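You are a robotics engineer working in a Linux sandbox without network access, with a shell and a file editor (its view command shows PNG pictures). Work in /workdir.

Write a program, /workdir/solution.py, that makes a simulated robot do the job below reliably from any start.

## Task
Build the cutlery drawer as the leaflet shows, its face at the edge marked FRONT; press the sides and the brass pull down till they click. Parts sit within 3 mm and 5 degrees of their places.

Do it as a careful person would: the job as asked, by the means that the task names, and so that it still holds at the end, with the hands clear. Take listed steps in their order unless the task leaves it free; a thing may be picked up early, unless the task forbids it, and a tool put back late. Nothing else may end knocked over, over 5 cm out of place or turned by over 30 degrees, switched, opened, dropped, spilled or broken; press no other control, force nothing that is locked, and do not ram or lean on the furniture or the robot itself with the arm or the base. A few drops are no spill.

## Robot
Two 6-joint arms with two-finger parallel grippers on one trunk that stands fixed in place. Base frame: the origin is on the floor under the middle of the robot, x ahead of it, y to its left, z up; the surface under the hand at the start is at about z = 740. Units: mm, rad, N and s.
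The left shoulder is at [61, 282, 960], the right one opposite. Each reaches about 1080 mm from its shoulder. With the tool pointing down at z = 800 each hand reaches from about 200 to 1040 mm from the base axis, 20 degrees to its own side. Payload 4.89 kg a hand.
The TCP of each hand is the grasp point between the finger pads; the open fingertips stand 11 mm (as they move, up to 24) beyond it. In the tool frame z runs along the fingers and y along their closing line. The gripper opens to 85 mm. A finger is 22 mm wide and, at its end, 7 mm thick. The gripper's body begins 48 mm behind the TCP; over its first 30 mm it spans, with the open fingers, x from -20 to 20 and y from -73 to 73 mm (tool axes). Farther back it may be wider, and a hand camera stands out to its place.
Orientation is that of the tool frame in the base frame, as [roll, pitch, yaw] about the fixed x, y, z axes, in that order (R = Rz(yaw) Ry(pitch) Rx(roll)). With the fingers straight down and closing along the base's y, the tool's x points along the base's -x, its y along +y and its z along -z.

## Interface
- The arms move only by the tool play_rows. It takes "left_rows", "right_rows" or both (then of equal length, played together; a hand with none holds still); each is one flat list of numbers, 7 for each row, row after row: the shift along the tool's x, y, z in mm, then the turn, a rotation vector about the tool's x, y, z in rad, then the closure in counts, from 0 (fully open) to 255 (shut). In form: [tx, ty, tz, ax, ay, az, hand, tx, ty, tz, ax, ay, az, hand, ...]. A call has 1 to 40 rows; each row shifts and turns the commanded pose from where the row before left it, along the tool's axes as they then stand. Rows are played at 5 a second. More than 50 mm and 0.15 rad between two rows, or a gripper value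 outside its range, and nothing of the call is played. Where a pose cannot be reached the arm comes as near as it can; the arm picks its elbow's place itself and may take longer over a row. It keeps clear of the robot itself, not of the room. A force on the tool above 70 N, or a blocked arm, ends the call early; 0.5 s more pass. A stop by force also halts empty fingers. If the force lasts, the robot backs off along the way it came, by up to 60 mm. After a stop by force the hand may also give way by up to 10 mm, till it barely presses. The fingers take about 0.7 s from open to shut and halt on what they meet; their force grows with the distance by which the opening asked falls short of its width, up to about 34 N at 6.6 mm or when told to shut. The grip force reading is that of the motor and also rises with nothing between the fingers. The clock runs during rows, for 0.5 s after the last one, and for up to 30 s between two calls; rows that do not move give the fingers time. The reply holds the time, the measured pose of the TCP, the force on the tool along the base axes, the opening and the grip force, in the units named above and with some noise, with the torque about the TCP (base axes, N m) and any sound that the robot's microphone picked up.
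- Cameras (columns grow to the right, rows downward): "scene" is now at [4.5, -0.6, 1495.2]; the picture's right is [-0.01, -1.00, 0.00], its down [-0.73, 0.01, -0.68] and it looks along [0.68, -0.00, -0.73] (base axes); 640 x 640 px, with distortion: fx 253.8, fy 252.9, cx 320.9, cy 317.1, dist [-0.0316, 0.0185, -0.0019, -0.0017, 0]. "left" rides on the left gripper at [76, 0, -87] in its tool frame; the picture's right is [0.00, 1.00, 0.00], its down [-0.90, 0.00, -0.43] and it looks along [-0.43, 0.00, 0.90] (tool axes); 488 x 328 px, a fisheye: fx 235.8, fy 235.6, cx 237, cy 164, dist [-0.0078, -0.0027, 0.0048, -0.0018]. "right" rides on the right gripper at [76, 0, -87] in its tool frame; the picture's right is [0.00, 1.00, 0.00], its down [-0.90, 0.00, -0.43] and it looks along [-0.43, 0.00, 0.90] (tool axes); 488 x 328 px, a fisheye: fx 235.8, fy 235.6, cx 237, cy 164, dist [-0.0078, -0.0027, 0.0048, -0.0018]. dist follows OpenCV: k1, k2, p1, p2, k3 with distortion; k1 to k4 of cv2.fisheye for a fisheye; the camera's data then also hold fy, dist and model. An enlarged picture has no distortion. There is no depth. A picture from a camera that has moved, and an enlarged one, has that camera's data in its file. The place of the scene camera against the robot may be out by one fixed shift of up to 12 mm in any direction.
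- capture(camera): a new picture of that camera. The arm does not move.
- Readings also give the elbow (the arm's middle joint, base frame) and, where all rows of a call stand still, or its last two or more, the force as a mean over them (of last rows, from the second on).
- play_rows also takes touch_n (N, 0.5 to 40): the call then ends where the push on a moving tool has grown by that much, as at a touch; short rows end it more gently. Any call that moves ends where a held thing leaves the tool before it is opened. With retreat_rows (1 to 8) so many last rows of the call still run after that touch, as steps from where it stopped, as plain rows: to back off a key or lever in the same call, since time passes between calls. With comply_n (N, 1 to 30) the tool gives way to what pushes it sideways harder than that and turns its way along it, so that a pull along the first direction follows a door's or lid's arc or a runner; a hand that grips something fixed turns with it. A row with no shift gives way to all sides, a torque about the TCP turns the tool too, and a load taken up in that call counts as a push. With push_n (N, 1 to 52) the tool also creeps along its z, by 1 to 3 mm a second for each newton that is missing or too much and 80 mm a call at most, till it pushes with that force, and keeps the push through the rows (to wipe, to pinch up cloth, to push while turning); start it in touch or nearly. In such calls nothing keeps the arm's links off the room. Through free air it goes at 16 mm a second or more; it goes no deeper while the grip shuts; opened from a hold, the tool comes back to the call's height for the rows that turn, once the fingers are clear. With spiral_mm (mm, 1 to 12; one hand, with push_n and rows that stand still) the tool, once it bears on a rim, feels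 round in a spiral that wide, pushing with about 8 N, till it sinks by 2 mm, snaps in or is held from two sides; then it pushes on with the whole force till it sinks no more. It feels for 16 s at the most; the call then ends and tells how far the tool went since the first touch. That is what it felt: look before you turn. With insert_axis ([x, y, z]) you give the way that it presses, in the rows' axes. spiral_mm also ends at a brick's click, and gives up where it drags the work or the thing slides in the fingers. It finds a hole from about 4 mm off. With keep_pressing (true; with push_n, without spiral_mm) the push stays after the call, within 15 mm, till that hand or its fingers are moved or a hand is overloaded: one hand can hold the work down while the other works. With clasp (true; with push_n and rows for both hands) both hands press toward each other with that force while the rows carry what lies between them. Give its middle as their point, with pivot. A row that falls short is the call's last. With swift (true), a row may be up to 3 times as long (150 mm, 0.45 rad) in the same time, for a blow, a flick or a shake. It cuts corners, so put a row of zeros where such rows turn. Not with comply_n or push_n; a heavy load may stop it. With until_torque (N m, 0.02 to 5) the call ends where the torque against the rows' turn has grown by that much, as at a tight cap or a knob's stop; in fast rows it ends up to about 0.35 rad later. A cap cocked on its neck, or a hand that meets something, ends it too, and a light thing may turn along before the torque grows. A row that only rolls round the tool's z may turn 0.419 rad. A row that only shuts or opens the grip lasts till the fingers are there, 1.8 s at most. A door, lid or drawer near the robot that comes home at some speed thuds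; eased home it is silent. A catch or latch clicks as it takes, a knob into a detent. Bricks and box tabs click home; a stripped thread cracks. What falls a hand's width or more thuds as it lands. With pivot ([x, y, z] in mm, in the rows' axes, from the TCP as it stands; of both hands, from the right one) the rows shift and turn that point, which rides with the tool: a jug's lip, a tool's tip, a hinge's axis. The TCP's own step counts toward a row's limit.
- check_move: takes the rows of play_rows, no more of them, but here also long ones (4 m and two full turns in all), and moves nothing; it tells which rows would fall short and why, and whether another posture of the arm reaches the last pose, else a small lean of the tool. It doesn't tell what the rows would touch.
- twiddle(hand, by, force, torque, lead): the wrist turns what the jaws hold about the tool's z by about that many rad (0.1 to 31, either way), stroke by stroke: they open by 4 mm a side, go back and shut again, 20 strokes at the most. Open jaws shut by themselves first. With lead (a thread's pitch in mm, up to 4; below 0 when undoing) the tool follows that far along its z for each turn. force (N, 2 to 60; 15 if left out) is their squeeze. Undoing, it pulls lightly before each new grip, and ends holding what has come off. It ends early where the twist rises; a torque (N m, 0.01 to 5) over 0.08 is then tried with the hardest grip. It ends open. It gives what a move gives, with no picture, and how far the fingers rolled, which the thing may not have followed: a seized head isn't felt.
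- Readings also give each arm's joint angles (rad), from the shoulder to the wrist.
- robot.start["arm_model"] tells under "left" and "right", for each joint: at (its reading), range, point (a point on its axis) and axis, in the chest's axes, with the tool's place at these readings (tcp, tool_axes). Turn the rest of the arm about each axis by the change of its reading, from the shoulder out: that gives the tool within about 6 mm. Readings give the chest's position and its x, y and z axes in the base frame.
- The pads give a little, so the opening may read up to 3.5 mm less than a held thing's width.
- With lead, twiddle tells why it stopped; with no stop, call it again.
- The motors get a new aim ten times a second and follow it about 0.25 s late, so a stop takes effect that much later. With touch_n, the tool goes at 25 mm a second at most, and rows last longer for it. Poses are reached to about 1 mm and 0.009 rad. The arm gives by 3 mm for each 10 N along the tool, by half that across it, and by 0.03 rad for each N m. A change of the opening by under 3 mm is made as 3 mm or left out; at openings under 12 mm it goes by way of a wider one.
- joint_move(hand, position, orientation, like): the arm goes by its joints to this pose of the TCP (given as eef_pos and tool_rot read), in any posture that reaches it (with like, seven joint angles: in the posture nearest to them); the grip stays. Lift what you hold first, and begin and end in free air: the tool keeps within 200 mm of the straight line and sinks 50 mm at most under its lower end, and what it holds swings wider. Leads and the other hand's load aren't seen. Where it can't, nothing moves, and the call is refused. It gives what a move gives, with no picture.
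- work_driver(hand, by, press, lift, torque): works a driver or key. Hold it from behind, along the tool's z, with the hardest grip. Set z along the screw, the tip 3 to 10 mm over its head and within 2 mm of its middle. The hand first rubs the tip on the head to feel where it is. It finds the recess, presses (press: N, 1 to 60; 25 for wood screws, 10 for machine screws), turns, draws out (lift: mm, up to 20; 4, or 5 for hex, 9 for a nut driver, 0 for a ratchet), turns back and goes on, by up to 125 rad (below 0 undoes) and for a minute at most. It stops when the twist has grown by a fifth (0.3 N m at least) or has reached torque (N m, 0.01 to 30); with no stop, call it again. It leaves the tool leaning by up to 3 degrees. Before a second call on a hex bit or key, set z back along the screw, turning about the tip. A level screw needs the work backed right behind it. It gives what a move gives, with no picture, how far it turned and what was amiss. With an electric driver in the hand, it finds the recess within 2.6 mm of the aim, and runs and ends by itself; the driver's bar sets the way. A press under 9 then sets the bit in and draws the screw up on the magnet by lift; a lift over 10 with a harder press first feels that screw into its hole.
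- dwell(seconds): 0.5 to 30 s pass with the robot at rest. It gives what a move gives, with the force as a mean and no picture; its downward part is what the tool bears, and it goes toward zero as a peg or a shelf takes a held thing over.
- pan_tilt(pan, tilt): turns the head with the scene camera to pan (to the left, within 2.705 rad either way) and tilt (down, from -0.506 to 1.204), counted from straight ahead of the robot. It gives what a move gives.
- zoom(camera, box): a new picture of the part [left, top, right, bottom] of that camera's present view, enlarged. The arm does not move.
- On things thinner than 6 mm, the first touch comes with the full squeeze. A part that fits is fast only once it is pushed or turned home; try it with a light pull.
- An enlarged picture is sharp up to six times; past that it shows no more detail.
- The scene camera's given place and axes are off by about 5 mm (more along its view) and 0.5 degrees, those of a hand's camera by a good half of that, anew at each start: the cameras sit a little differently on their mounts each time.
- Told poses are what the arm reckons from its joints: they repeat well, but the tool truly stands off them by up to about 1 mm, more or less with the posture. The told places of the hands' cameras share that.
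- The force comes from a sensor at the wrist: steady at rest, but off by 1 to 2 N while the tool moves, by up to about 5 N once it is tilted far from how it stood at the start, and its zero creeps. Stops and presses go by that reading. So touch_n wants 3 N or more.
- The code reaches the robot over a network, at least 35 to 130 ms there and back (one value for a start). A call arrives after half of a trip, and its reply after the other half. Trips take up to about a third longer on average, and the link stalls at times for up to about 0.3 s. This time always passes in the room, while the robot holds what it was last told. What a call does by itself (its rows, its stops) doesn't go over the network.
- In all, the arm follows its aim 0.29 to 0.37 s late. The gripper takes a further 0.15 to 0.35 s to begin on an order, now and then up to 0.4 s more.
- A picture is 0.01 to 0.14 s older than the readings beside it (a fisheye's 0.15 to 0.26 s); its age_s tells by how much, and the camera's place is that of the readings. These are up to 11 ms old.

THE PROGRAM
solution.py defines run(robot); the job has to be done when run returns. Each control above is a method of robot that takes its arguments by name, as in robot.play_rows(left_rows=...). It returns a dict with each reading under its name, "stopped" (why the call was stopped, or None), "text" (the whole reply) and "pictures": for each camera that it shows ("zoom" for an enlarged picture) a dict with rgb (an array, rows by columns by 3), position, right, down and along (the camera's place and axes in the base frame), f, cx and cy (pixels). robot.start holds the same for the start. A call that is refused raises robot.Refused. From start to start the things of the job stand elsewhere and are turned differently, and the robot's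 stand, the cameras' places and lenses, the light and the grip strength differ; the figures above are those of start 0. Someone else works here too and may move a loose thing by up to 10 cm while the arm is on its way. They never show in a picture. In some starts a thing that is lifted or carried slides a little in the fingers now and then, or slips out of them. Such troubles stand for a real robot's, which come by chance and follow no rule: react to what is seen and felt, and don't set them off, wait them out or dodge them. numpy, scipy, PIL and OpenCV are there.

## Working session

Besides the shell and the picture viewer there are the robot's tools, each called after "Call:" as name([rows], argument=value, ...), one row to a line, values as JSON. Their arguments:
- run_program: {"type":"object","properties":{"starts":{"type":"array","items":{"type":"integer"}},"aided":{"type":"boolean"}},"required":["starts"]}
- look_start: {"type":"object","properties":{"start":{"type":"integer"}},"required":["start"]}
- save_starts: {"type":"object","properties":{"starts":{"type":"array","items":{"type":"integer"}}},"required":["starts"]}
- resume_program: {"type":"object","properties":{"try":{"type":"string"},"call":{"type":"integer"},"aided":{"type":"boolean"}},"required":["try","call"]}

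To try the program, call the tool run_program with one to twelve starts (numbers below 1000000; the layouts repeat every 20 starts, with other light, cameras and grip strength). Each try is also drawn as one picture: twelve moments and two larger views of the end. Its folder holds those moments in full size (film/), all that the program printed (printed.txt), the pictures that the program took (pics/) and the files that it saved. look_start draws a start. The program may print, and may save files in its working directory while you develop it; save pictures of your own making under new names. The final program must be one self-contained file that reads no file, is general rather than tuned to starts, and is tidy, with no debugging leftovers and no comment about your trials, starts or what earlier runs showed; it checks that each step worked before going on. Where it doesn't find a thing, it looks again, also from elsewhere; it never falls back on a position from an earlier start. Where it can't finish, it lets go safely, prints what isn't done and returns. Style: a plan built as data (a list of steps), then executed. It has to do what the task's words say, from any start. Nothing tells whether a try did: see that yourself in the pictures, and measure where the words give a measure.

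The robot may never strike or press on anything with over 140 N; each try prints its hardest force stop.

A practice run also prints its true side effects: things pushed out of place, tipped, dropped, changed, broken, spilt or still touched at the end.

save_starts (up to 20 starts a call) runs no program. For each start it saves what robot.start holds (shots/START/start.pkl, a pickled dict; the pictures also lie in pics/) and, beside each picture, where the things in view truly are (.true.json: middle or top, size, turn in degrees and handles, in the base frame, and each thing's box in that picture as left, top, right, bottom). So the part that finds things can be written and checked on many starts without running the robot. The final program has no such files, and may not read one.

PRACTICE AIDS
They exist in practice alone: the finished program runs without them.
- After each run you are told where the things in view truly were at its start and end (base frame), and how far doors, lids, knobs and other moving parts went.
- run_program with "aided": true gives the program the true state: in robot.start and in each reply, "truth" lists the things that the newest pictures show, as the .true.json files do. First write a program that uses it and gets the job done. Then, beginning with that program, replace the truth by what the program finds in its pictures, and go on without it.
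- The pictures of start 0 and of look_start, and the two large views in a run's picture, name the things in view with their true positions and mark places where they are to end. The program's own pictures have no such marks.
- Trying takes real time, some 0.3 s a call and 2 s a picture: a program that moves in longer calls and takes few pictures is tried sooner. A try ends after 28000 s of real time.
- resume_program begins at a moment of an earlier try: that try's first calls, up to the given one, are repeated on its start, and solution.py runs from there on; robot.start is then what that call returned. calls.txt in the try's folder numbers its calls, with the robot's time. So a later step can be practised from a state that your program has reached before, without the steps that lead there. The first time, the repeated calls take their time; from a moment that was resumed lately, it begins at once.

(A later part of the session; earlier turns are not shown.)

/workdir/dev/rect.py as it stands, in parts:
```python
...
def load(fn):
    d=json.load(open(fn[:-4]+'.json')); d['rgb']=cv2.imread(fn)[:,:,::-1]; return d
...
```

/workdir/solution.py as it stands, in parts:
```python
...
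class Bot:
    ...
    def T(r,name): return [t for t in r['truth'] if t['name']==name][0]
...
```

View /workdir/pics/m.png

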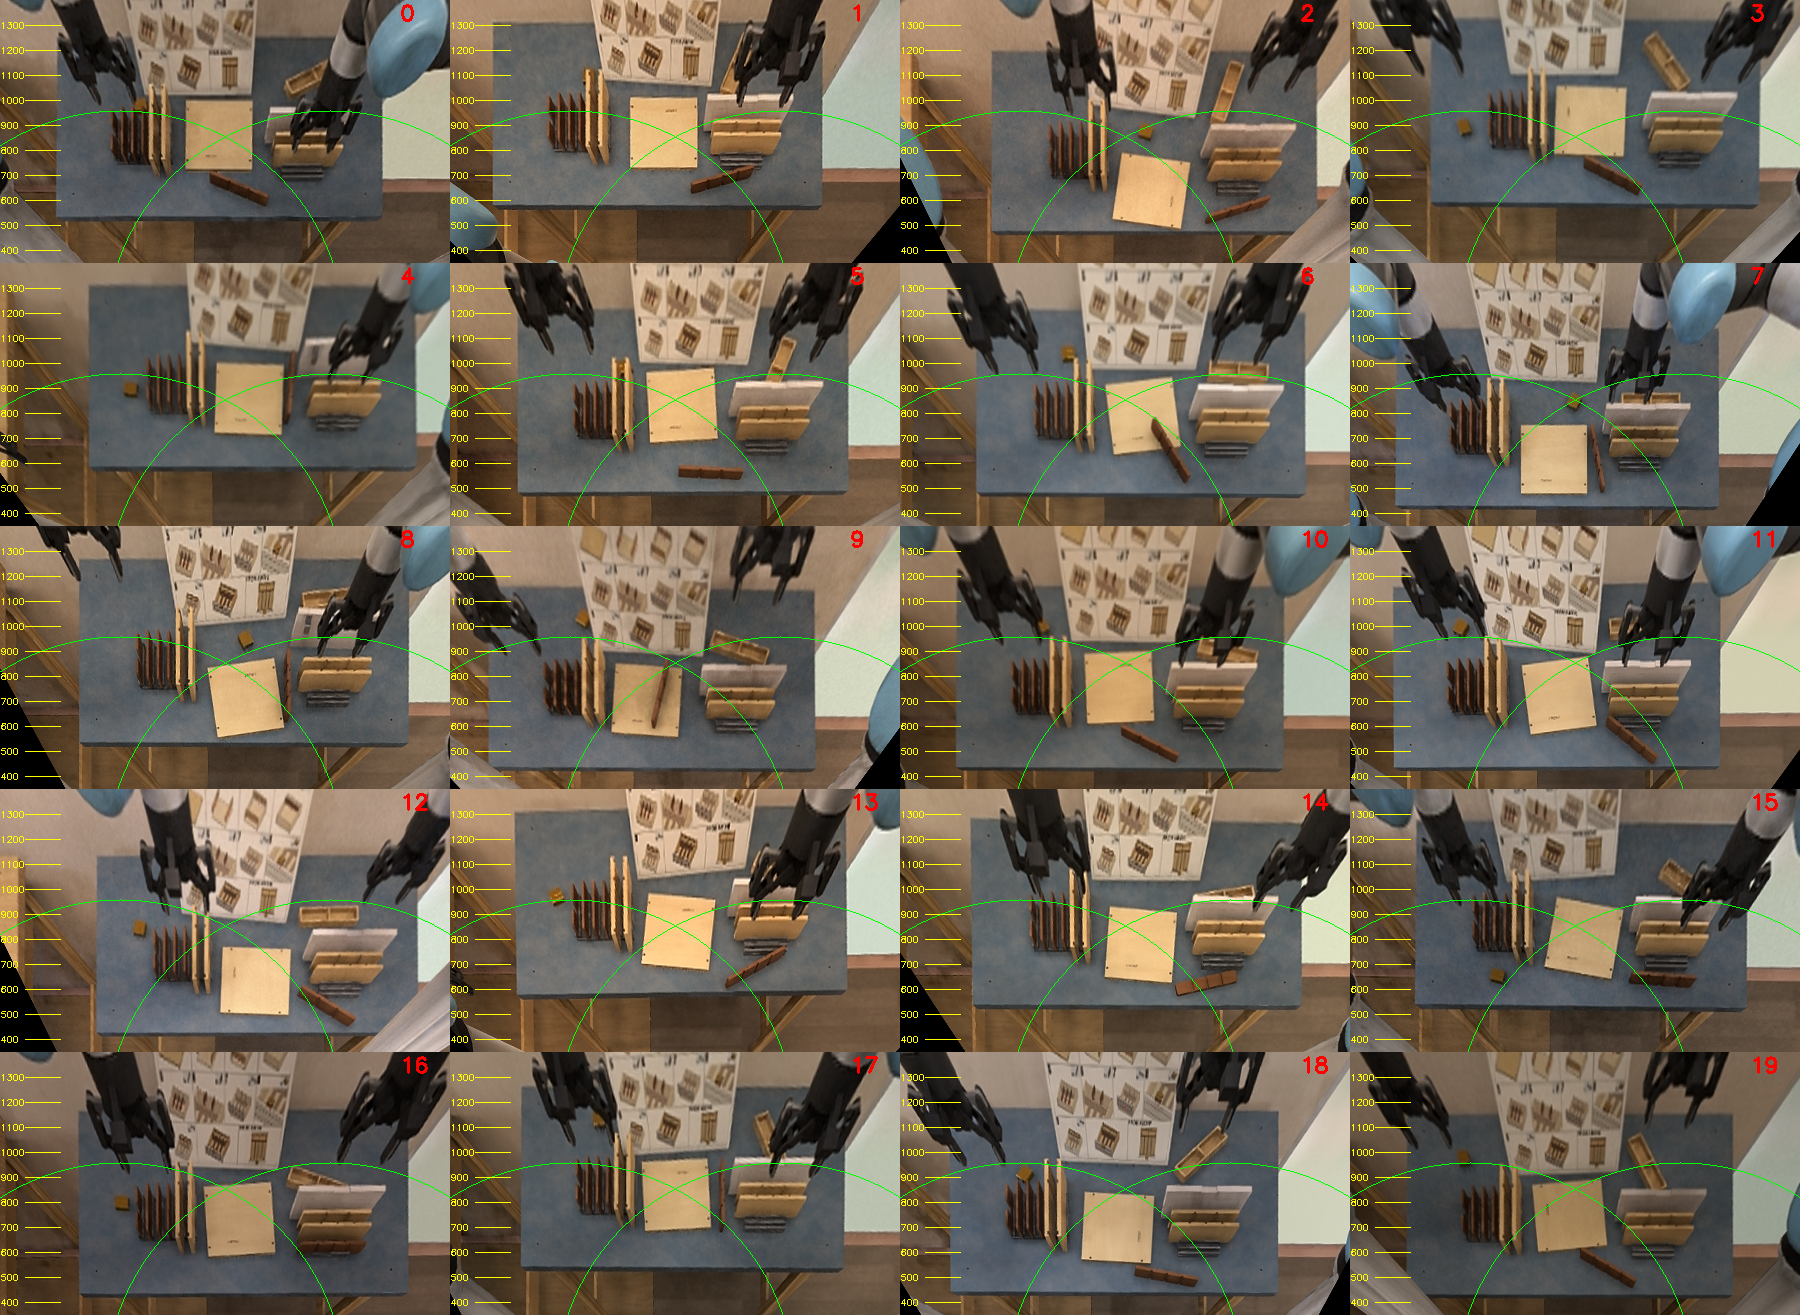

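```bash
mkdir -p /workdir/src && cd /workdir && cat > src/00_head.py <<'EOF'
"""Build the cutlery drawer of the leaflet with two arms.

The parts are found by fitting their edges to the cameras' pictures.  Every grasp and every
way is planned against box models of the parts and of the gripper.  Lengths are in mm, angles
in rad, and a pose is a 4 x 4 matrix in the robot's base frame.
"""
import itertools
from dataclasses import dataclass, field

import cv2
import numpy as np
from scipy.spatial.transform import Rotation

HANDS = ("left", "right")
OTHER = {"left": "right", "right": "left"}


class Setback(Exception):
    """Something did not go as planned; the step may be tried again."""


EOF
cat > src/10_geometry.py <<'EOF'
# ---------------------------------------------------------------------------------------------
# Poses and boxes
# ---------------------------------------------------------------------------------------------

X, Y, Z = np.eye(3)


def unit(v):
    return v / np.maximum(np.linalg.norm(v, axis=-1, keepdims=True), 1e-9)


def make_pose(place=(0, 0, 0), turn=(0, 0, 0)):
    """The pose with this origin and this rotation vector."""
    pose = np.eye(4)
    pose[:3, :3] = cv2.Rodrigues(np.array(turn, float))[0]
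    pose[:3, 3] = place
    return pose


def shift(x=0.0, y=0.0, z=0.0):
    pose = np.eye(4)
    pose[:3, 3] = x, y, z
    return pose


def spin(axis, angle):
    return make_pose(turn=np.asarray(axis) * angle)


def inverse(pose):
    out = np.eye(4)
    out[:3, :3] = pose[:3, :3].T
    out[:3, 3] = -pose[:3, :3].T @ pose[:3, 3]
    return out


def carry(pose, points):
    """Points of a pose's own frame, in the frame that the pose is given in."""
    return np.asarray(points) @ pose[:3, :3].T + pose[:3, 3]


def rotation_vector(pose):
    return Rotation.from_matrix(pose[:3, :3]).as_rotvec()


def difference(pose, reference):
    """Shift and turn that lead from the reference to the pose, in the reference's axes."""
    step = inverse(reference) @ pose
    return np.r_[step[:3, 3], rotation_vector(step)]


def heading(pose):
    return np.arctan2(pose[1, 0], pose[0, 0])


def wrap(angle):
    return (angle + np.pi) % (2 * np.pi) - np.pi


def moved_to(pose, place):
    out = pose.copy()
    out[:3, 3] = place
    return out


class Boxes:
    """A set of oriented boxes."""

    CORNERS = np.array(list(itertools.product((-1.0, 1.0), repeat=3)))

    def __init__(self, centres=(), axes=(), halves=()):
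        self.centres = np.reshape(centres, (-1, 3))
        self.axes = np.reshape(axes, (-1, 3, 3))
        self.halves = np.reshape(halves, (-1, 3))

    @classmethod
    def spans(cls, *spans):
        """Boxes given as (x0, x1, y0, y1, z0, z1)."""
        ends = np.array(spans, float).reshape(-1, 3, 2)
        return cls(ends.mean(2), np.tile(np.eye(3), (len(ends), 1, 1)), np.ptp(ends, axis=2) / 2)

    def __len__(self):
        return len(self.centres)

    def __add__(self, other):
        return Boxes(np.r_[self.centres, other.centres], np.r_[self.axes, other.axes],
                     np.r_[self.halves, other.halves])

    def __getitem__(self, which):
        return Boxes(self.centres[which], self.axes[which], self.halves[which])

    def at(self, pose):
        return Boxes(carry(pose, self.centres), pose[:3, :3] @ self.axes, self.halves)

    def grown(self, margin):
        return Boxes(self.centres, self.axes, np.maximum(self.halves + margin, 0.01))

    def corners(self):
        local = self.CORNERS * self.halves[:, None]
        return self.centres[:, None] + local @ self.axes.transpose(0, 2, 1)

    def extents(self):
        """Half sizes along the axes of the frame."""
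        return (np.abs(self.axes) @ self.halves[..., None])[..., 0]

    def lowest(self):
        return (self.centres - self.extents())[:, 2].min()

    def highest(self):
        return (self.centres + self.extents())[:, 2].max()

    def gap(self, other, enough=40.0):
        """A lower bound on the distance to the other boxes; negative where they overlap."""
        apart = (np.abs(self.centres[:, None] - other.centres)
                 - self.extents()[:, None] - other.extents()).max(2)
        i, j = np.nonzero(apart < enough)
        if not len(i):
            return enough
        a, b = self.axes[i].transpose(0, 2, 1), other.axes[j].transpose(0, 2, 1)
        crossed = unit(np.cross(a[:, :, None], b[:, None]).reshape(-1, 9, 3))
        lines = np.concatenate([a, b, crossed], 1)
        gaps = (np.abs(lines @ (self.centres[i] - other.centres[j])[..., None])
                - np.abs(lines @ self.axes[i]) @ self.halves[i][..., None]
                - np.abs(lines @ other.axes[j]) @ other.halves[j][..., None])[..., 0]
        gaps[np.linalg.norm(lines, axis=2) < 0.5] = -np.inf
        return min(gaps.max(1).min(), enough)

    def hide(self, eye, points):
        """Which of the points the boxes hide from the eye."""
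        hidden = np.zeros(len(points), bool)
        if not len(self) or not len(points):
            return hidden
        rays = points - eye
        offsets = self.centres - eye
        along = np.clip(rays @ offsets.T / (rays ** 2).sum(1)[:, None], 0, 1)
        misses = ((offsets ** 2).sum(1) - 2 * along * (rays @ offsets.T)
                  + along ** 2 * (rays ** 2).sum(1)[:, None])
        i, j = np.nonzero(misses < (self.halves ** 2).sum(1))
        start = -(offsets[:, None] @ self.axes)[:, 0][j]
        ways = (rays[i, None] @ self.axes[j])[:, 0]
        ways[np.abs(ways) < 1e-9] = 1e-9
        first, second = (-self.halves[j] - start) / ways, (self.halves[j] - start) / ways
        enters, leaves = np.minimum(first, second).max(1), np.maximum(first, second).min(1)
        hidden[i[(enters < leaves) & (enters < 1) & (enters > 0)]] = True
        return hidden


EOF
cat > src/50_arm.py <<'EOF'
# ---------------------------------------------------------------------------------------------
# The arms
# ---------------------------------------------------------------------------------------------

FULL_OPENING = 85.0
POINT_DOWN = np.diag([-1.0, 1.0, -1.0, 1.0])
TURN_LIMIT = 2.95


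def tip_reach(opening):
    """How far the fingertips stand beyond the TCP."""
    return 24.0 - 57.0 * (1 - np.sqrt(1 - ((opening / 2 - 6.5) / 57.0) ** 2))


def gripper_boxes(opening):
    """The gripper with its camera, in the tool frame; the first four boxes are the fingers."""
    pad, tip = opening / 2, tip_reach(opening)
    knuckle = 64 + 9 * opening / FULL_OPENING
    elbow = (pad + 31 + knuckle) / 2 + 3
    layers = [(11, pad, pad + 7.5, tip - 38, tip),
              (11, pad + 3, pad + 13, tip - 38, tip - 6),
              (15, pad, pad + 31, tip - 54, tip - 38),
              (17, 8 + pad / 3, elbow, -48, tip - 54),
              (20, 0, knuckle, -88, -48)]
    spans = [(-x, x, side * y0, side * y1, z0, z1)
             for x, y0, y1, z0, z1 in layers for side in (-1, 1)]
    body = Boxes.spans(*spans, (-40, 40, -44, 44, -290, -88), (-30, 30, -42, 42, -88, -62),
                       (-58, -30, -18, 18, -126, -79))
    camera = Boxes.spans((-13, 13, -16, 16, -30, -1), (-48, -13, -7, 7, -24, -11))
    return body + camera.at(shift(76, 0, -87) @ spin(Y, -0.445))


def look_down(place, yaw=0.0):
    return shift(*place) @ spin(Z, yaw) @ POINT_DOWN


@dataclass
class Posture:
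    """How an arm stands: its reach to spare, its last joint's angle and its links' ends."""
    spare: float
    turn: float
    links: np.ndarray

    @property
    def feasible(self):
        return self.spare > 0 and abs(self.turn) < TURN_LIMIT


class Arm:
    """One arm: its kinematics and its moves."""

    LINK_RADII = np.array([62.0, 58.0, 48.0, 45.0, 45.0, 45.0])

    def __init__(self, link, side):
        self.link, self.side = link, side
        self.sign = 1.0 if side == "left" else -1.0
        model = link.readings["arm_model"][side]
        points, across = np.array(model["point"]), unit(np.array(model["axis"][1]))
        in_plane = points - np.outer((points - points[0]) @ across, across)
        tool_z = np.array(model["tool_axes"])[2]
        wrist_axis = np.array(model["axis"][5])
        wrist = points[5] + wrist_axis * ((points[6] - points[5]) @ wrist_axis)
        self.base = np.array(link.readings["chest position"]) + points[0]
        self.upper = np.linalg.norm(in_plane[3] - in_plane[1])
        self.fore = np.linalg.norm(in_plane[4] - in_plane[3])
        self.offset = (wrist - points[0]) @ across
        self.wrist_length = abs((wrist - points[4]) @ wrist_axis)
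        self.tool_length = abs((model["tcp"] - wrist) @ tool_z)
        self.aim = self.pose
        self.closure = 0

    @property
    def pose(self):
        pose = shift(*self.link.readings[f"{self.side}_eef_pos"])
        angles = self.link.readings[f"{self.side}_tool_rot"]
        pose[:3, :3] = Rotation.from_euler("xyz", angles).as_matrix()
        return pose

    @property
    def opening(self):
        return self.link.readings[f"{self.side}_gripper_width"]

    @property
    def force(self):
        return np.array(self.link.readings[f"{self.side}_force"])

    def boxes(self):
        return gripper_boxes(self.opening).at(self.pose)

    def posture(self, pose):
        """The elbow-up posture that gives this pose."""
        wrist = pose[:3, 3] - self.tool_length * pose[:3, 2] - self.base
        radius = max(np.hypot(*wrist[:2]), 200.0)
        azimuth = np.arctan2(wrist[1], wrist[0]) - np.arcsin(self.offset / radius)
        ahead = np.array([np.cos(azimuth), np.sin(azimuth), 0.0])
        across = np.array([-ahead[1], ahead[0], 0.0])
        tool_ahead, tool_up = pose[:3, 2] @ ahead, pose[2, 2]
        bend = np.hypot(tool_ahead, tool_up)
        wrist_axis = (tool_ahead * Z - tool_up * ahead) / max(bend, 1e-6)
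        end = wrist - self.wrist_length * wrist_axis - self.offset * across
        span = np.linalg.norm(end)
        spare = min(self.upper + self.fore - 4 - span, span - 260, 400 * (bend - 0.45))
        cosine = (span ** 2 + self.upper ** 2 - self.fore ** 2) / (2 * span * self.upper)
        rise = np.arctan2(end[2], end @ ahead) + np.arccos(np.clip(cosine, -1, 1))
        elbow = self.upper * (np.cos(rise) * ahead + np.sin(rise) * Z)
        inside = self.offset * across
        links = self.base + np.array([inside, elbow + inside, elbow, end, end + inside, wrist,
                                      wrist + 140 * pose[:3, 2]])
        turn = np.arctan2(wrist_axis @ pose[:3, 1], -wrist_axis @ pose[:3, 0])
        return Posture(spare, turn, links)

    def way(self, start, goal, step=45.0, turn_step=0.13):
        """Poses on the straight way to the goal; the wrist turns round the side it has room on."""
        axis = np.cross(start[:3, 2], goal[:3, 2])
        swing = unit(axis) * np.arctan2(np.linalg.norm(axis), start[:3, 2] @ goal[:3, 2])
        twist = heading(inverse(make_pose(turn=swing) @ start) @ goal)
        by_joint = self.posture(goal).turn - self.posture(start).turn
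        twist += 2 * np.pi * round((by_joint - twist) / (2 * np.pi))
        travel = goal[:3, 3] - start[:3, 3]
        count = int(max(1, np.ceil(np.linalg.norm(travel) / step),
                        np.ceil(np.hypot(twist, np.linalg.norm(swing)) / turn_step)))
        return [moved_to(make_pose(turn=swing * t) @ start @ spin(Z, twist * t),
                         start[:3, 3] + travel * t) for t in np.arange(1, count + 1) / count]

    def rows(self, poses):
        """The rows that lead through the poses, with the aim that each one leaves."""
        rows, aims, aim = [], [], self.aim
        for pose in poses:
            step = difference(pose, aim)
            step = np.r_[step[:3].round(1), step[3:].round(4)]
            aim = aim @ make_pose(step[:3], step[3:])
            rows.append([*map(float, step), self.closure])
            aims.append(aim)
        return rows, aims

    def play(self, poses, **options):
        """Move through the poses; returns why the move was stopped, or None."""
        for first in range(0, len(poses), 40):
            rows, aims = self.rows(poses[first:first + 40])
            reply = self.link.call("play_rows", **{f"{self.side}_rows": sum(rows, [])}, **options)
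            astray = np.abs(difference(self.pose, aims[-1]))
            lost = astray[:3].max() > 6 or astray[3:].max() > 0.04
            self.aim = self.pose if reply["stopped"] or lost or "push_n" in options else aims[-1]
            if reply["stopped"]:
                return reply["stopped"]
        return None

    def move(self, *goals, step=45.0):
        """Go through the goals on straight ways and come to rest at the last."""
        poses = [self.aim]
        for goal in goals:
            poses += self.way(poses[-1], goal, step)
        stopped = self.play(poses[1:] + poses[-1:])
        if stopped:
            raise Setback(f"the {self.side} hand was {stopped}")
        if np.linalg.norm(self.pose[:3, 3] - goals[-1][:3, 3]) > 10:
            raise Setback(f"the {self.side} hand fell short of its goal")

    def touch(self, goal, force, step=4.0):
        """Go slowly toward the goal; returns whether something was met on the way."""
        return self.play(self.way(self.aim, goal, step), touch_n=force) is not None

    def set_opening(self, opening):
        self.closure = int(round(255 * (1 - np.clip(opening / FULL_OPENING, 0, 1))))
        self.play([self.aim])


class Link:
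    """The line to the robot; it keeps the newest readings and what was heard."""

    def __init__(self, robot):
        self.robot = robot
        self.readings = dict(robot.start)
        self.clicks = 0

    def call(self, control, **arguments):
        try:
            reply = getattr(self.robot, control)(**arguments)
        except self.robot.Refused as refusal:
            raise Setback(f"{control} was refused: {refusal}") from refusal
        self.readings.update(reply)
        self.clicks += reply["text"].count("click")
        return reply


EOF
cat > dev/build.sh <<'EOF'
#!/bin/bash
# usage: build.sh [extra files appended]
cd /workdir; cat src/[0-9]*.py "$@" > solution.py; python3 -m py_compile solution.py
EOF
chmod +x dev/build.sh
cat > /tmp/t.py <<'EOF'
import sys,pickle; sys.path.insert(0,'/workdir')
from solution import *
np.set_printoptions(precision=3,suppress=True)
class R: pass
for s in (0,1,4):
    r=R(); r.start=pickle.load(open(f'shots/{s}/start.pkl','rb')); l=Link(r)
    for h in HANDS:
        a=Arm(l,h); p=a.posture(a.pose)
        print(h,a.base,a.upper,a.fore,a.offset,a.wrist_length,a.tool_length,p.spare,p.turn,r.start[h+'_joint angles'][6],p.links[2],r.start[h+'_elbow'])
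        print(a.posture(a.pose@spin(Z,0.3)).turn-p.turn)
        c=r.start['pictures'][h]; T=np.eye(4); T[:3,0]=c['right'];T[:3,1]=c['down'];T[:3,2]=c['along'];T[:3,3]=c['position']
        print((inverse(a.pose)@T)[:3].ravel())
EOF
dev/build.sh; python3 /tmp/t.py
```

```text
left [ 60.  419.9 960. ] 425.0067852700007 392.04740783908295 -133.96115794556107 99.98623982140565 242.09999299153188 219.99996681710502 0.010008453372361805 -0.01 [ 189.369  421.118 1364.837] [189.0, 413.9, 1365.1]
0.3
[ -0.     -0.902  -0.431  75.7     1.      0.001  -0.002   0.09    0.002
  -0.431   0.902 -86.8  ]
right [  60.  -420.1  960. ] 424.9642177708523 391.9025322726641 133.97839154515074 100.0448373541662 242.09357577944647 219.99775623627605 0.11081068210319617 0.112 [ 103.67  -415.311 1382.687] [103.1, -407.7, 1382.9]
0.3
[ -0.     -0.902  -0.432  75.927   1.      0.001  -0.003  -0.112   0.003
  -0.432   0.902 -86.053]
left [ 59.8 420.1 960. ] 425.00609160790754 391.9888890234084 -134.01226695701254 99.98263164741758 241.99001145675518 159.01447450932386 0.9565054841223569 -0.956 [  -8.558  323.267 1368.143] [-2.0, 319.0, 1368.1]
0.29999999999999993
[  0.002  -0.902  -0.431  76.9     1.      0.003  -0.001   0.104   0.002
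  -0.431   0.902 -85.9  ]
right [  59.8 -419.9  960. ] 424.9907789553682 391.99864794041156 134.02173540210228 99.99702116272506 241.9500836223972 219.99996815435648 0.2023648202560175 0.202 [ 115.306 -408.488 1381.196] [114.2, -402.1, 1380.8]
0.30000000000000004
[  0.001  -0.903  -0.43   76.1     1.      0.002  -0.001  -0.404   0.002
  -0.43    0.903 -86.2  ]
left [ 59.8 419.8 959.9] 424.9529996795173 391.9863900028159 -134.03417485113914 100.041299947625 242.07019002137494 113.98884419355949 0.7720615701599592 -0.77 [ -12.91   349.088 1372.572] [-8.1, 344.1, 1373.1]
0.29999999999999993
[  0.     -0.902  -0.431  76.727   1.      0.      0.      0.003  -0.
  -0.431   0.902 -86.754]
right [  59.8 -420.2  959.9] 425.0339785412714 391.97295819057507 133.97040996846673 100.03032162662709 242.09999662150884 219.99993049059495 -0.10269493848515637 -0.103 [ 169.183 -431.538 1370.462] [169.9, -424.0, 1371.0]
0.30000000000000004
[ -0.001  -0.902  -0.432  76.3     1.     -0.001  -0.001   0.206   0.001
  -0.432   0.902 -86.2  ]
```

```bash
cd /workdir; ls; ls src dev runs | head -80; cat src/00_head.py src/10_geometry.py
```

```text
__pycache__
dev
pics
runs
shots
solution.py
src
start0
dev:
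build.sh
lib0.py
mont.py
rect.py

runs:
002_start0
003_start0
004_start0
005_start0
006_start17
007_start17
008_start17
009_start0
009_start10
009_start11
009_start12
009_start5
009_start6
009_start7
009_start9

src:
00_head.py
10_geometry.py
50_arm.py
"""Build the cutlery drawer of the leaflet with two arms.

The parts are found by fitting their edges to the cameras' pictures.  Every grasp and every
way is planned against box models of the parts and of the gripper.  Lengths are in mm, angles
in rad, and a pose is a 4 x 4 matrix in the robot's base frame.
"""
import itertools
from dataclasses import dataclass, field

import cv2
import numpy as np
from scipy.spatial.transform import Rotation

HANDS = ("left", "right")
OTHER = {"left": "right", "right": "left"}


class Setback(Exception):
    """Something did not go as planned; the step may be tried again."""


# ---------------------------------------------------------------------------------------------
# Poses and boxes
# ---------------------------------------------------------------------------------------------

X, Y, Z = np.eye(3)


def unit(v):
    return v / np.maximum(np.linalg.norm(v, axis=-1, keepdims=True), 1e-9)


def make_pose(place=(0, 0, 0), turn=(0, 0, 0)):
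    """The pose with this origin and this rotation vector."""
    pose = np.eye(4)
    pose[:3, :3] = cv2.Rodrigues(np.array(turn, float))[0]
    pose[:3, 3] = place
    return pose


def shift(x=0.0, y=0.0, z=0.0):
    pose = np.eye(4)
    pose[:3, 3] = x, y, z
    return pose


def spin(axis, angle):
    return make_pose(turn=np.asarray(axis) * angle)


def inverse(pose):
    out = np.eye(4)
    out[:3, :3] = pose[:3, :3].T
    out[:3, 3] = -pose[:3, :3].T @ pose[:3, 3]
    return out


def carry(pose, points):
    """Points of a pose's own frame, in the frame that the pose is given in."""
    return np.asarray(points) @ pose[:3, :3].T + pose[:3, 3]


def rotation_vector(pose):
    return Rotation.from_matrix(pose[:3, :3]).as_rotvec()


def difference(pose, reference):
    """Shift and turn that lead from the reference to the pose, in the reference's axes."""
    step = inverse(reference) @ pose
    return np.r_[step[:3, 3], rotation_vector(step)]


def heading(pose):
    return np.arctan2(pose[1, 0], pose[0, 0])


def wrap(angle):
    return (angle + np.pi) % (2 * np.pi) - np.pi


def moved_to(pose, place):
    out = pose.copy()
    out[:3, 3] = place
    return out


class Boxes:
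    """A set of oriented boxes."""

    CORNERS = np.array(list(itertools.product((-1.0, 1.0), repeat=3)))

    def __init__(self, centres=(), axes=(), halves=()):
        self.centres = np.reshape(centres, (-1, 3))
        self.axes = np.reshape(axes, (-1, 3, 3))
        self.halves = np.reshape(halves, (-1, 3))

    @classmethod
    def spans(cls, *spans):
        """Boxes given as (x0, x1, y0, y1, z0, z1)."""
        ends = np.array(spans, float).reshape(-1, 3, 2)
        return cls(ends.mean(2), np.tile(np.eye(3), (len(ends), 1, 1)), np.ptp(ends, axis=2) / 2)

    def __len__(self):
        return len(self.centres)

    def __add__(self, other):
        return Boxes(np.r_[self.centres, other.centres], np.r_[self.axes, other.axes],
                     np.r_[self.halves, other.halves])

    def __getitem__(self, which):
        return Boxes(self.centres[which], self.axes[which], self.halves[which])

    def at(self, pose):
        return Boxes(carry(pose, self.centres), pose[:3, :3] @ self.axes, self.halves)

    def grown(self, margin):
        return Boxes(self.centres, self.axes, np.maximum(self.halves + margin, 0.01))

    def corners(self):
        local = self.CORNERS * self.halves[:, None]
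        return self.centres[:, None] + local @ self.axes.transpose(0, 2, 1)

    def extents(self):
        """Half sizes along the axes of the frame."""
        return (np.abs(self.axes) @ self.halves[..., None])[..., 0]

    def lowest(self):
        return (self.centres - self.extents())[:, 2].min()

    def highest(self):
        return (self.centres + self.extents())[:, 2].max()

    def gap(self, other, enough=40.0):
        """A lower bound on the distance to the other boxes; negative where they overlap."""
        apart = (np.abs(self.centres[:, None] - other.centres)
                 - self.extents()[:, None] - other.extents()).max(2)
        i, j = np.nonzero(apart < enough)
        if not len(i):
            return enough
        a, b = self.axes[i].transpose(0, 2, 1), other.axes[j].transpose(0, 2, 1)
        crossed = unit(np.cross(a[:, :, None], b[:, None]).reshape(-1, 9, 3))
        lines = np.concatenate([a, b, crossed], 1)
        gaps = (np.abs(lines @ (self.centres[i] - other.centres[j])[..., None])
                - np.abs(lines @ self.axes[i]) @ self.halves[i][..., None]
                - np.abs(lines @ other.axes[j]) @ other.halves[j][..., None])[..., 0]
        gaps[np.linalg.norm(lines, axis=2) < 0.5] = -np.inf
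        return min(gaps.max(1).min(), enough)

    def hide(self, eye, points):
        """Which of the points the boxes hide from the eye."""
        hidden = np.zeros(len(points), bool)
        if not len(self) or not len(points):
            return hidden
        rays = points - eye
        offsets = self.centres - eye
        along = np.clip(rays @ offsets.T / (rays ** 2).sum(1)[:, None], 0, 1)
        misses = ((offsets ** 2).sum(1) - 2 * along * (rays @ offsets.T)
                  + along ** 2 * (rays ** 2).sum(1)[:, None])
        i, j = np.nonzero(misses < (self.halves ** 2).sum(1))
        start = -(offsets[:, None] @ self.axes)[:, 0][j]
        ways = (rays[i, None] @ self.axes[j])[:, 0]
        ways[np.abs(ways) < 1e-9] = 1e-9
        first, second = (-self.halves[j] - start) / ways, (self.halves[j] - start) / ways
        enters, leaves = np.minimum(first, second).max(1), np.maximum(first, second).min(1)
        hidden[i[(enters < leaves) & (enters < 1) & (enters > 0)]] = True
        return hidden
```

```bash
cd /workdir; cat src/50_arm.py; cat dev/build.sh; cat dev/lib0.py; cat dev/rect.py dev/mont.py
```

```text
# ---------------------------------------------------------------------------------------------
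# The arms
# ---------------------------------------------------------------------------------------------

FULL_OPENING = 85.0
POINT_DOWN = np.diag([-1.0, 1.0, -1.0, 1.0])
TURN_LIMIT = 2.95


def tip_reach(opening):
    """How far the fingertips stand beyond the TCP."""
    return 24.0 - 57.0 * (1 - np.sqrt(1 - ((opening / 2 - 6.5) / 57.0) ** 2))


def gripper_boxes(opening):
    """The gripper with its camera, in the tool frame; the first four boxes are the fingers."""
    pad, tip = opening / 2, tip_reach(opening)
    knuckle = 64 + 9 * opening / FULL_OPENING
    elbow = (pad + 31 + knuckle) / 2 + 3
    layers = [(11, pad, pad + 7.5, tip - 38, tip),
              (11, pad + 3, pad + 13, tip - 38, tip - 6),
              (15, pad, pad + 31, tip - 54, tip - 38),
              (17, 8 + pad / 3, elbow, -48, tip - 54),
              (20, 0, knuckle, -88, -48)]
    spans = [(-x, x, side * y0, side * y1, z0, z1)
             for x, y0, y1, z0, z1 in layers for side in (-1, 1)]
    body = Boxes.spans(*spans, (-40, 40, -44, 44, -290, -88), (-30, 30, -42, 42, -88, -62),
                       (-58, -30, -18, 18, -126, -79))
    camera = Boxes.spans((-13, 13, -16, 16, -30, -1), (-48, -13, -7, 7, -24, -11))
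    return body + camera.at(shift(76, 0, -87) @ spin(Y, -0.445))


def look_down(place, yaw=0.0):
    return shift(*place) @ spin(Z, yaw) @ POINT_DOWN


@dataclass
class Posture:
    """How an arm stands: its reach to spare, its last joint's angle and its links' ends."""
    spare: float
    turn: float
    links: np.ndarray

    @property
    def feasible(self):
        return self.spare > 0 and abs(self.turn) < TURN_LIMIT


class Arm:
    """One arm: its kinematics and its moves."""

    LINK_RADII = np.array([62.0, 58.0, 48.0, 45.0, 45.0, 45.0])

    def __init__(self, link, side):
        self.link, self.side = link, side
        self.sign = 1.0 if side == "left" else -1.0
        model = link.readings["arm_model"][side]
        points, across = np.array(model["point"]), unit(np.array(model["axis"][1]))
        in_plane = points - np.outer((points - points[0]) @ across, across)
        tool_z = np.array(model["tool_axes"])[2]
        wrist_axis = np.array(model["axis"][5])
        wrist = points[5] + wrist_axis * ((points[6] - points[5]) @ wrist_axis)
        self.base = np.array(link.readings["chest position"]) + points[0]
        self.upper = np.linalg.norm(in_plane[3] - in_plane[1])
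        self.fore = np.linalg.norm(in_plane[4] - in_plane[3])
        self.offset = (wrist - points[0]) @ across
        self.wrist_length = abs((wrist - points[4]) @ wrist_axis)
        self.tool_length = abs((model["tcp"] - wrist) @ tool_z)
        self.aim = self.pose
        self.closure = 0

    @property
    def pose(self):
        pose = shift(*self.link.readings[f"{self.side}_eef_pos"])
        angles = self.link.readings[f"{self.side}_tool_rot"]
        pose[:3, :3] = Rotation.from_euler("xyz", angles).as_matrix()
        return pose

    @property
    def opening(self):
        return self.link.readings[f"{self.side}_gripper_width"]

    @property
    def force(self):
        return np.array(self.link.readings[f"{self.side}_force"])

    def boxes(self):
        return gripper_boxes(self.opening).at(self.pose)

    def posture(self, pose):
        """The elbow-up posture that gives this pose."""
        wrist = pose[:3, 3] - self.tool_length * pose[:3, 2] - self.base
        radius = max(np.hypot(*wrist[:2]), 200.0)
        azimuth = np.arctan2(wrist[1], wrist[0]) - np.arcsin(self.offset / radius)
        ahead = np.array([np.cos(azimuth), np.sin(azimuth), 0.0])
        across = np.array([-ahead[1], ahead[0], 0.0])
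        tool_ahead, tool_up = pose[:3, 2] @ ahead, pose[2, 2]
        bend = np.hypot(tool_ahead, tool_up)
        wrist_axis = (tool_ahead * Z - tool_up * ahead) / max(bend, 1e-6)
        end = wrist - self.wrist_length * wrist_axis - self.offset * across
        span = np.linalg.norm(end)
        spare = min(self.upper + self.fore - 4 - span, span - 260, 400 * (bend - 0.45))
        cosine = (span ** 2 + self.upper ** 2 - self.fore ** 2) / (2 * span * self.upper)
        rise = np.arctan2(end[2], end @ ahead) + np.arccos(np.clip(cosine, -1, 1))
        elbow = self.upper * (np.cos(rise) * ahead + np.sin(rise) * Z)
        inside = self.offset * across
        links = self.base + np.array([inside, elbow + inside, elbow, end, end + inside, wrist,
                                      wrist + 140 * pose[:3, 2]])
        turn = np.arctan2(wrist_axis @ pose[:3, 1], -wrist_axis @ pose[:3, 0])
        return Posture(spare, turn, links)

    def way(self, start, goal, step=45.0, turn_step=0.13):
        """Poses on the straight way to the goal; the wrist turns round the side it has room on."""
        axis = np.cross(start[:3, 2], goal[:3, 2])
        swing = unit(axis) * np.arctan2(np.linalg.norm(axis), start[:3, 2] @ goal[:3, 2])
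        twist = heading(inverse(make_pose(turn=swing) @ start) @ goal)
        by_joint = self.posture(goal).turn - self.posture(start).turn
        twist += 2 * np.pi * round((by_joint - twist) / (2 * np.pi))
        travel = goal[:3, 3] - start[:3, 3]
        count = int(max(1, np.ceil(np.linalg.norm(travel) / step),
                        np.ceil(np.hypot(twist, np.linalg.norm(swing)) / turn_step)))
        return [moved_to(make_pose(turn=swing * t) @ start @ spin(Z, twist * t),
                         start[:3, 3] + travel * t) for t in np.arange(1, count + 1) / count]

    def rows(self, poses):
        """The rows that lead through the poses, with the aim that each one leaves."""
        rows, aims, aim = [], [], self.aim
        for pose in poses:
            step = difference(pose, aim)
            step = np.r_[step[:3].round(1), step[3:].round(4)]
            aim = aim @ make_pose(step[:3], step[3:])
            rows.append([*map(float, step), self.closure])
            aims.append(aim)
        return rows, aims

    def play(self, poses, **options):
        """Move through the poses; returns why the move was stopped, or None."""
        for first in range(0, len(poses), 40):
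            rows, aims = self.rows(poses[first:first + 40])
            reply = self.link.call("play_rows", **{f"{self.side}_rows": sum(rows, [])}, **options)
            astray = np.abs(difference(self.pose, aims[-1]))
            lost = astray[:3].max() > 6 or astray[3:].max() > 0.04
            self.aim = self.pose if reply["stopped"] or lost or "push_n" in options else aims[-1]
            if reply["stopped"]:
                return reply["stopped"]
        return None

    def move(self, *goals, step=45.0):
        """Go through the goals on straight ways and come to rest at the last."""
        poses = [self.aim]
        for goal in goals:
            poses += self.way(poses[-1], goal, step)
        stopped = self.play(poses[1:] + poses[-1:])
        if stopped:
            raise Setback(f"the {self.side} hand was {stopped}")
        if np.linalg.norm(self.pose[:3, 3] - goals[-1][:3, 3]) > 10:
            raise Setback(f"the {self.side} hand fell short of its goal")

    def touch(self, goal, force, step=4.0):
        """Go slowly toward the goal; returns whether something was met on the way."""
        return self.play(self.way(self.aim, goal, step), touch_n=force) is not None

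    def set_opening(self, opening):
        self.closure = int(round(255 * (1 - np.clip(opening / FULL_OPENING, 0, 1))))
        self.play([self.aim])


class Link:
    """The line to the robot; it keeps the newest readings and what was heard."""

    def __init__(self, robot):
        self.robot = robot
        self.readings = dict(robot.start)
        self.clicks = 0

    def call(self, control, **arguments):
        try:
            reply = getattr(self.robot, control)(**arguments)
        except self.robot.Refused as refusal:
            raise Setback(f"{control} was refused: {refusal}") from refusal
        self.readings.update(reply)
        self.clicks += reply["text"].count("click")
        return reply


#!/bin/bash
# usage: build.sh [extra files appended]
cd /workdir; cat src/[0-9]*.py "$@" > solution.py; python3 -m py_compile solution.py
import time
import numpy as np, cv2
from scipy.spatial.transform import Rotation as Rot
def Rz(a): return Rot.from_euler('z',a).as_matrix()
def Ry(a): return Rot.from_euler('y',a).as_matrix()
def Rx(a): return Rot.from_euler('x',a).as_matrix()
DOWN=np.diag([-1.,1,-1])
def down(yaw=0,tilt=0): return Rz(np.radians(yaw))@Ry(-np.radians(tilt))@DOWN
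class Bot:
    def __init__(s,robot):
        s.r=robot; s.last=dict(robot.start); s.grip={'left':0,'right':0}
    def pose(s,h):
        return np.array(s.last[h+'_eef_pos']),Rot.from_euler('xyz',s.last[h+'_tool_rot']).as_matrix()
    def upd(s,r):
        s.last.update({k:v for k,v in r.items()}); return r
    def rows(s,h,p,R,step=45,rstep=0.14,frm=None):
        p0,R0=frm or s.pose(h)
        if R is None: R=R0
        p=np.array(p,float)
        rv=Rot.from_matrix(R0.T@R).as_rotvec()
        n=int(max(1,np.ceil(np.linalg.norm(p-p0)/step),np.ceil(np.linalg.norm(rv)/rstep)))
        out=[]
        for i in range(n):
            Ri=R0@Rot.from_rotvec(rv*i/n).as_matrix()
            out.append([*(Ri.T@(p-p0)/n),*(rv/n),s.grip[h]])
        return out
    def play(s,h,rows,**k):
        r=None
        for i in range(0,len(rows),40):
            r=s.upd(s.r.play_rows(**{h+'_rows':[float(x) for row in rows[i:i+40] for x in row]},**k))
            if r['stopped']: print('STOPPED',r['stopped']); break
        return r
    def go(s,h,p,R=None,step=45,**k):
        return s.play(h,s.rows(h,p,R,step),**k)
    def setgrip(s,h,g):
        s.grip[h]=g
        return s.play(h,[[0,0,0,0,0,0,g]])
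    def campose(s,h,target,dist,yaw,tilt):
        R=down(yaw,tilt)
        along=R@np.array([-0.43,0,0.903])
        c=np.array(target)-along*dist
        return c-R@np.array([76,0,-87]),R
    def proj(s,h,P):
        p,R=s.pose(h)
        q=R.T@(np.array(P)-p)-np.array([76,0,-87])
        c=np.array([q[1],-0.903*q[0]-0.43*q[2],-0.43*q[0]+0.903*q[2]])
        th=np.arctan2(np.hypot(c[0],c[1]),c[2]); r=np.hypot(c[0],c[1])+1e-9
        return np.array([237+235.8*th*c[0]/r,164+235.8*th*c[1]/r])
    def zoom(s,h,P,half):
        u=s.proj(h,P)
        return s.r.zoom(camera=h,box=[int(max(0,u[0]-half)),int(max(0,u[1]-half)),int(min(488,u[0]+half)),int(min(328,u[1]+half))])
import json,cv2,numpy as np
def load(fn):
    d=json.load(open(fn[:-4]+'.json')); d['rgb']=cv2.imread(fn)[:,:,::-1]; return d
def proj(d,P):
    q=np.asarray(P,float)-np.array(d['position'])
    x,y,z=q@np.array(d['right']),q@np.array(d['down']),q@np.array(d['along'])
    return np.stack([d['cx']+d['f']*x/z,d['cy']+d.get('fy',d['f'])*y/z],-1)
def rect(d,o,u,v,ur,vr,s=6,grid=10):
    U,V=np.meshgrid(np.arange(ur[0],ur[1],1/s),np.arange(vr[1],vr[0],-1/s))
    P=np.array(o)+U[...,None]*np.array(u)+V[...,None]*np.array(v)
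    m=proj(d,P).astype(np.float32)
    im=cv2.remap(np.ascontiguousarray(d['rgb'][:,:,::-1]),m[...,0],m[...,1],cv2.INTER_CUBIC)
    if grid:
        ov=im.copy()
        for a in np.arange(np.ceil(ur[0]/grid)*grid,ur[1],grid):
            x=int(round((a-ur[0])*s)); cv2.line(ov,(x,0),(x,im.shape[0]),(0,255,0),1); cv2.putText(im,'%d'%a,(x+1,10),0,0.33,(0,255,255),1)
        for a in np.arange(np.ceil(vr[0]/grid)*grid,vr[1],grid):
            y=int(round((vr[1]-a)*s)); cv2.line(ov,(0,y),(im.shape[1],y),(0,255,0),1); cv2.putText(im,'%d'%a,(0,y-1),0,0.33,(0,255,255),1)
        im=cv2.addWeighted(im,0.75,ov,0.25,0)
    return im
import sys,cv2,numpy as np,os
def mont(files,out,cols=3,W=None):
    ims=[cv2.imread(f) for f in files]
    H=max(i.shape[0] for i in ims); Wd=max(i.shape[1] for i in ims)
    o=[]
    for f,i in zip(files,ims):
        c=np.zeros((H,Wd,3),np.uint8); c[:i.shape[0],:i.shape[1]]=i
        cv2.putText(c,os.path.basename(f)[:-4],(3,14),0,0.45,(0,255,0),1)
        o.append(c)
    while len(o)%cols: o.append(np.zeros_like(o[0]))
    m=np.vstack([np.hstack(o[i:i+cols]) for i in range(0,len(o),cols)])
    if W: m=cv2.resize(m,None,fx=W/m.shape[1],fy=W/m.shape[1],interpolation=cv2.INTER_AREA)
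    cv2.imwrite(out,m)
if __name__=='__main__':
    mont(sys.argv[2:],'/workdir/pics/m.png',int(sys.argv[1]))
```

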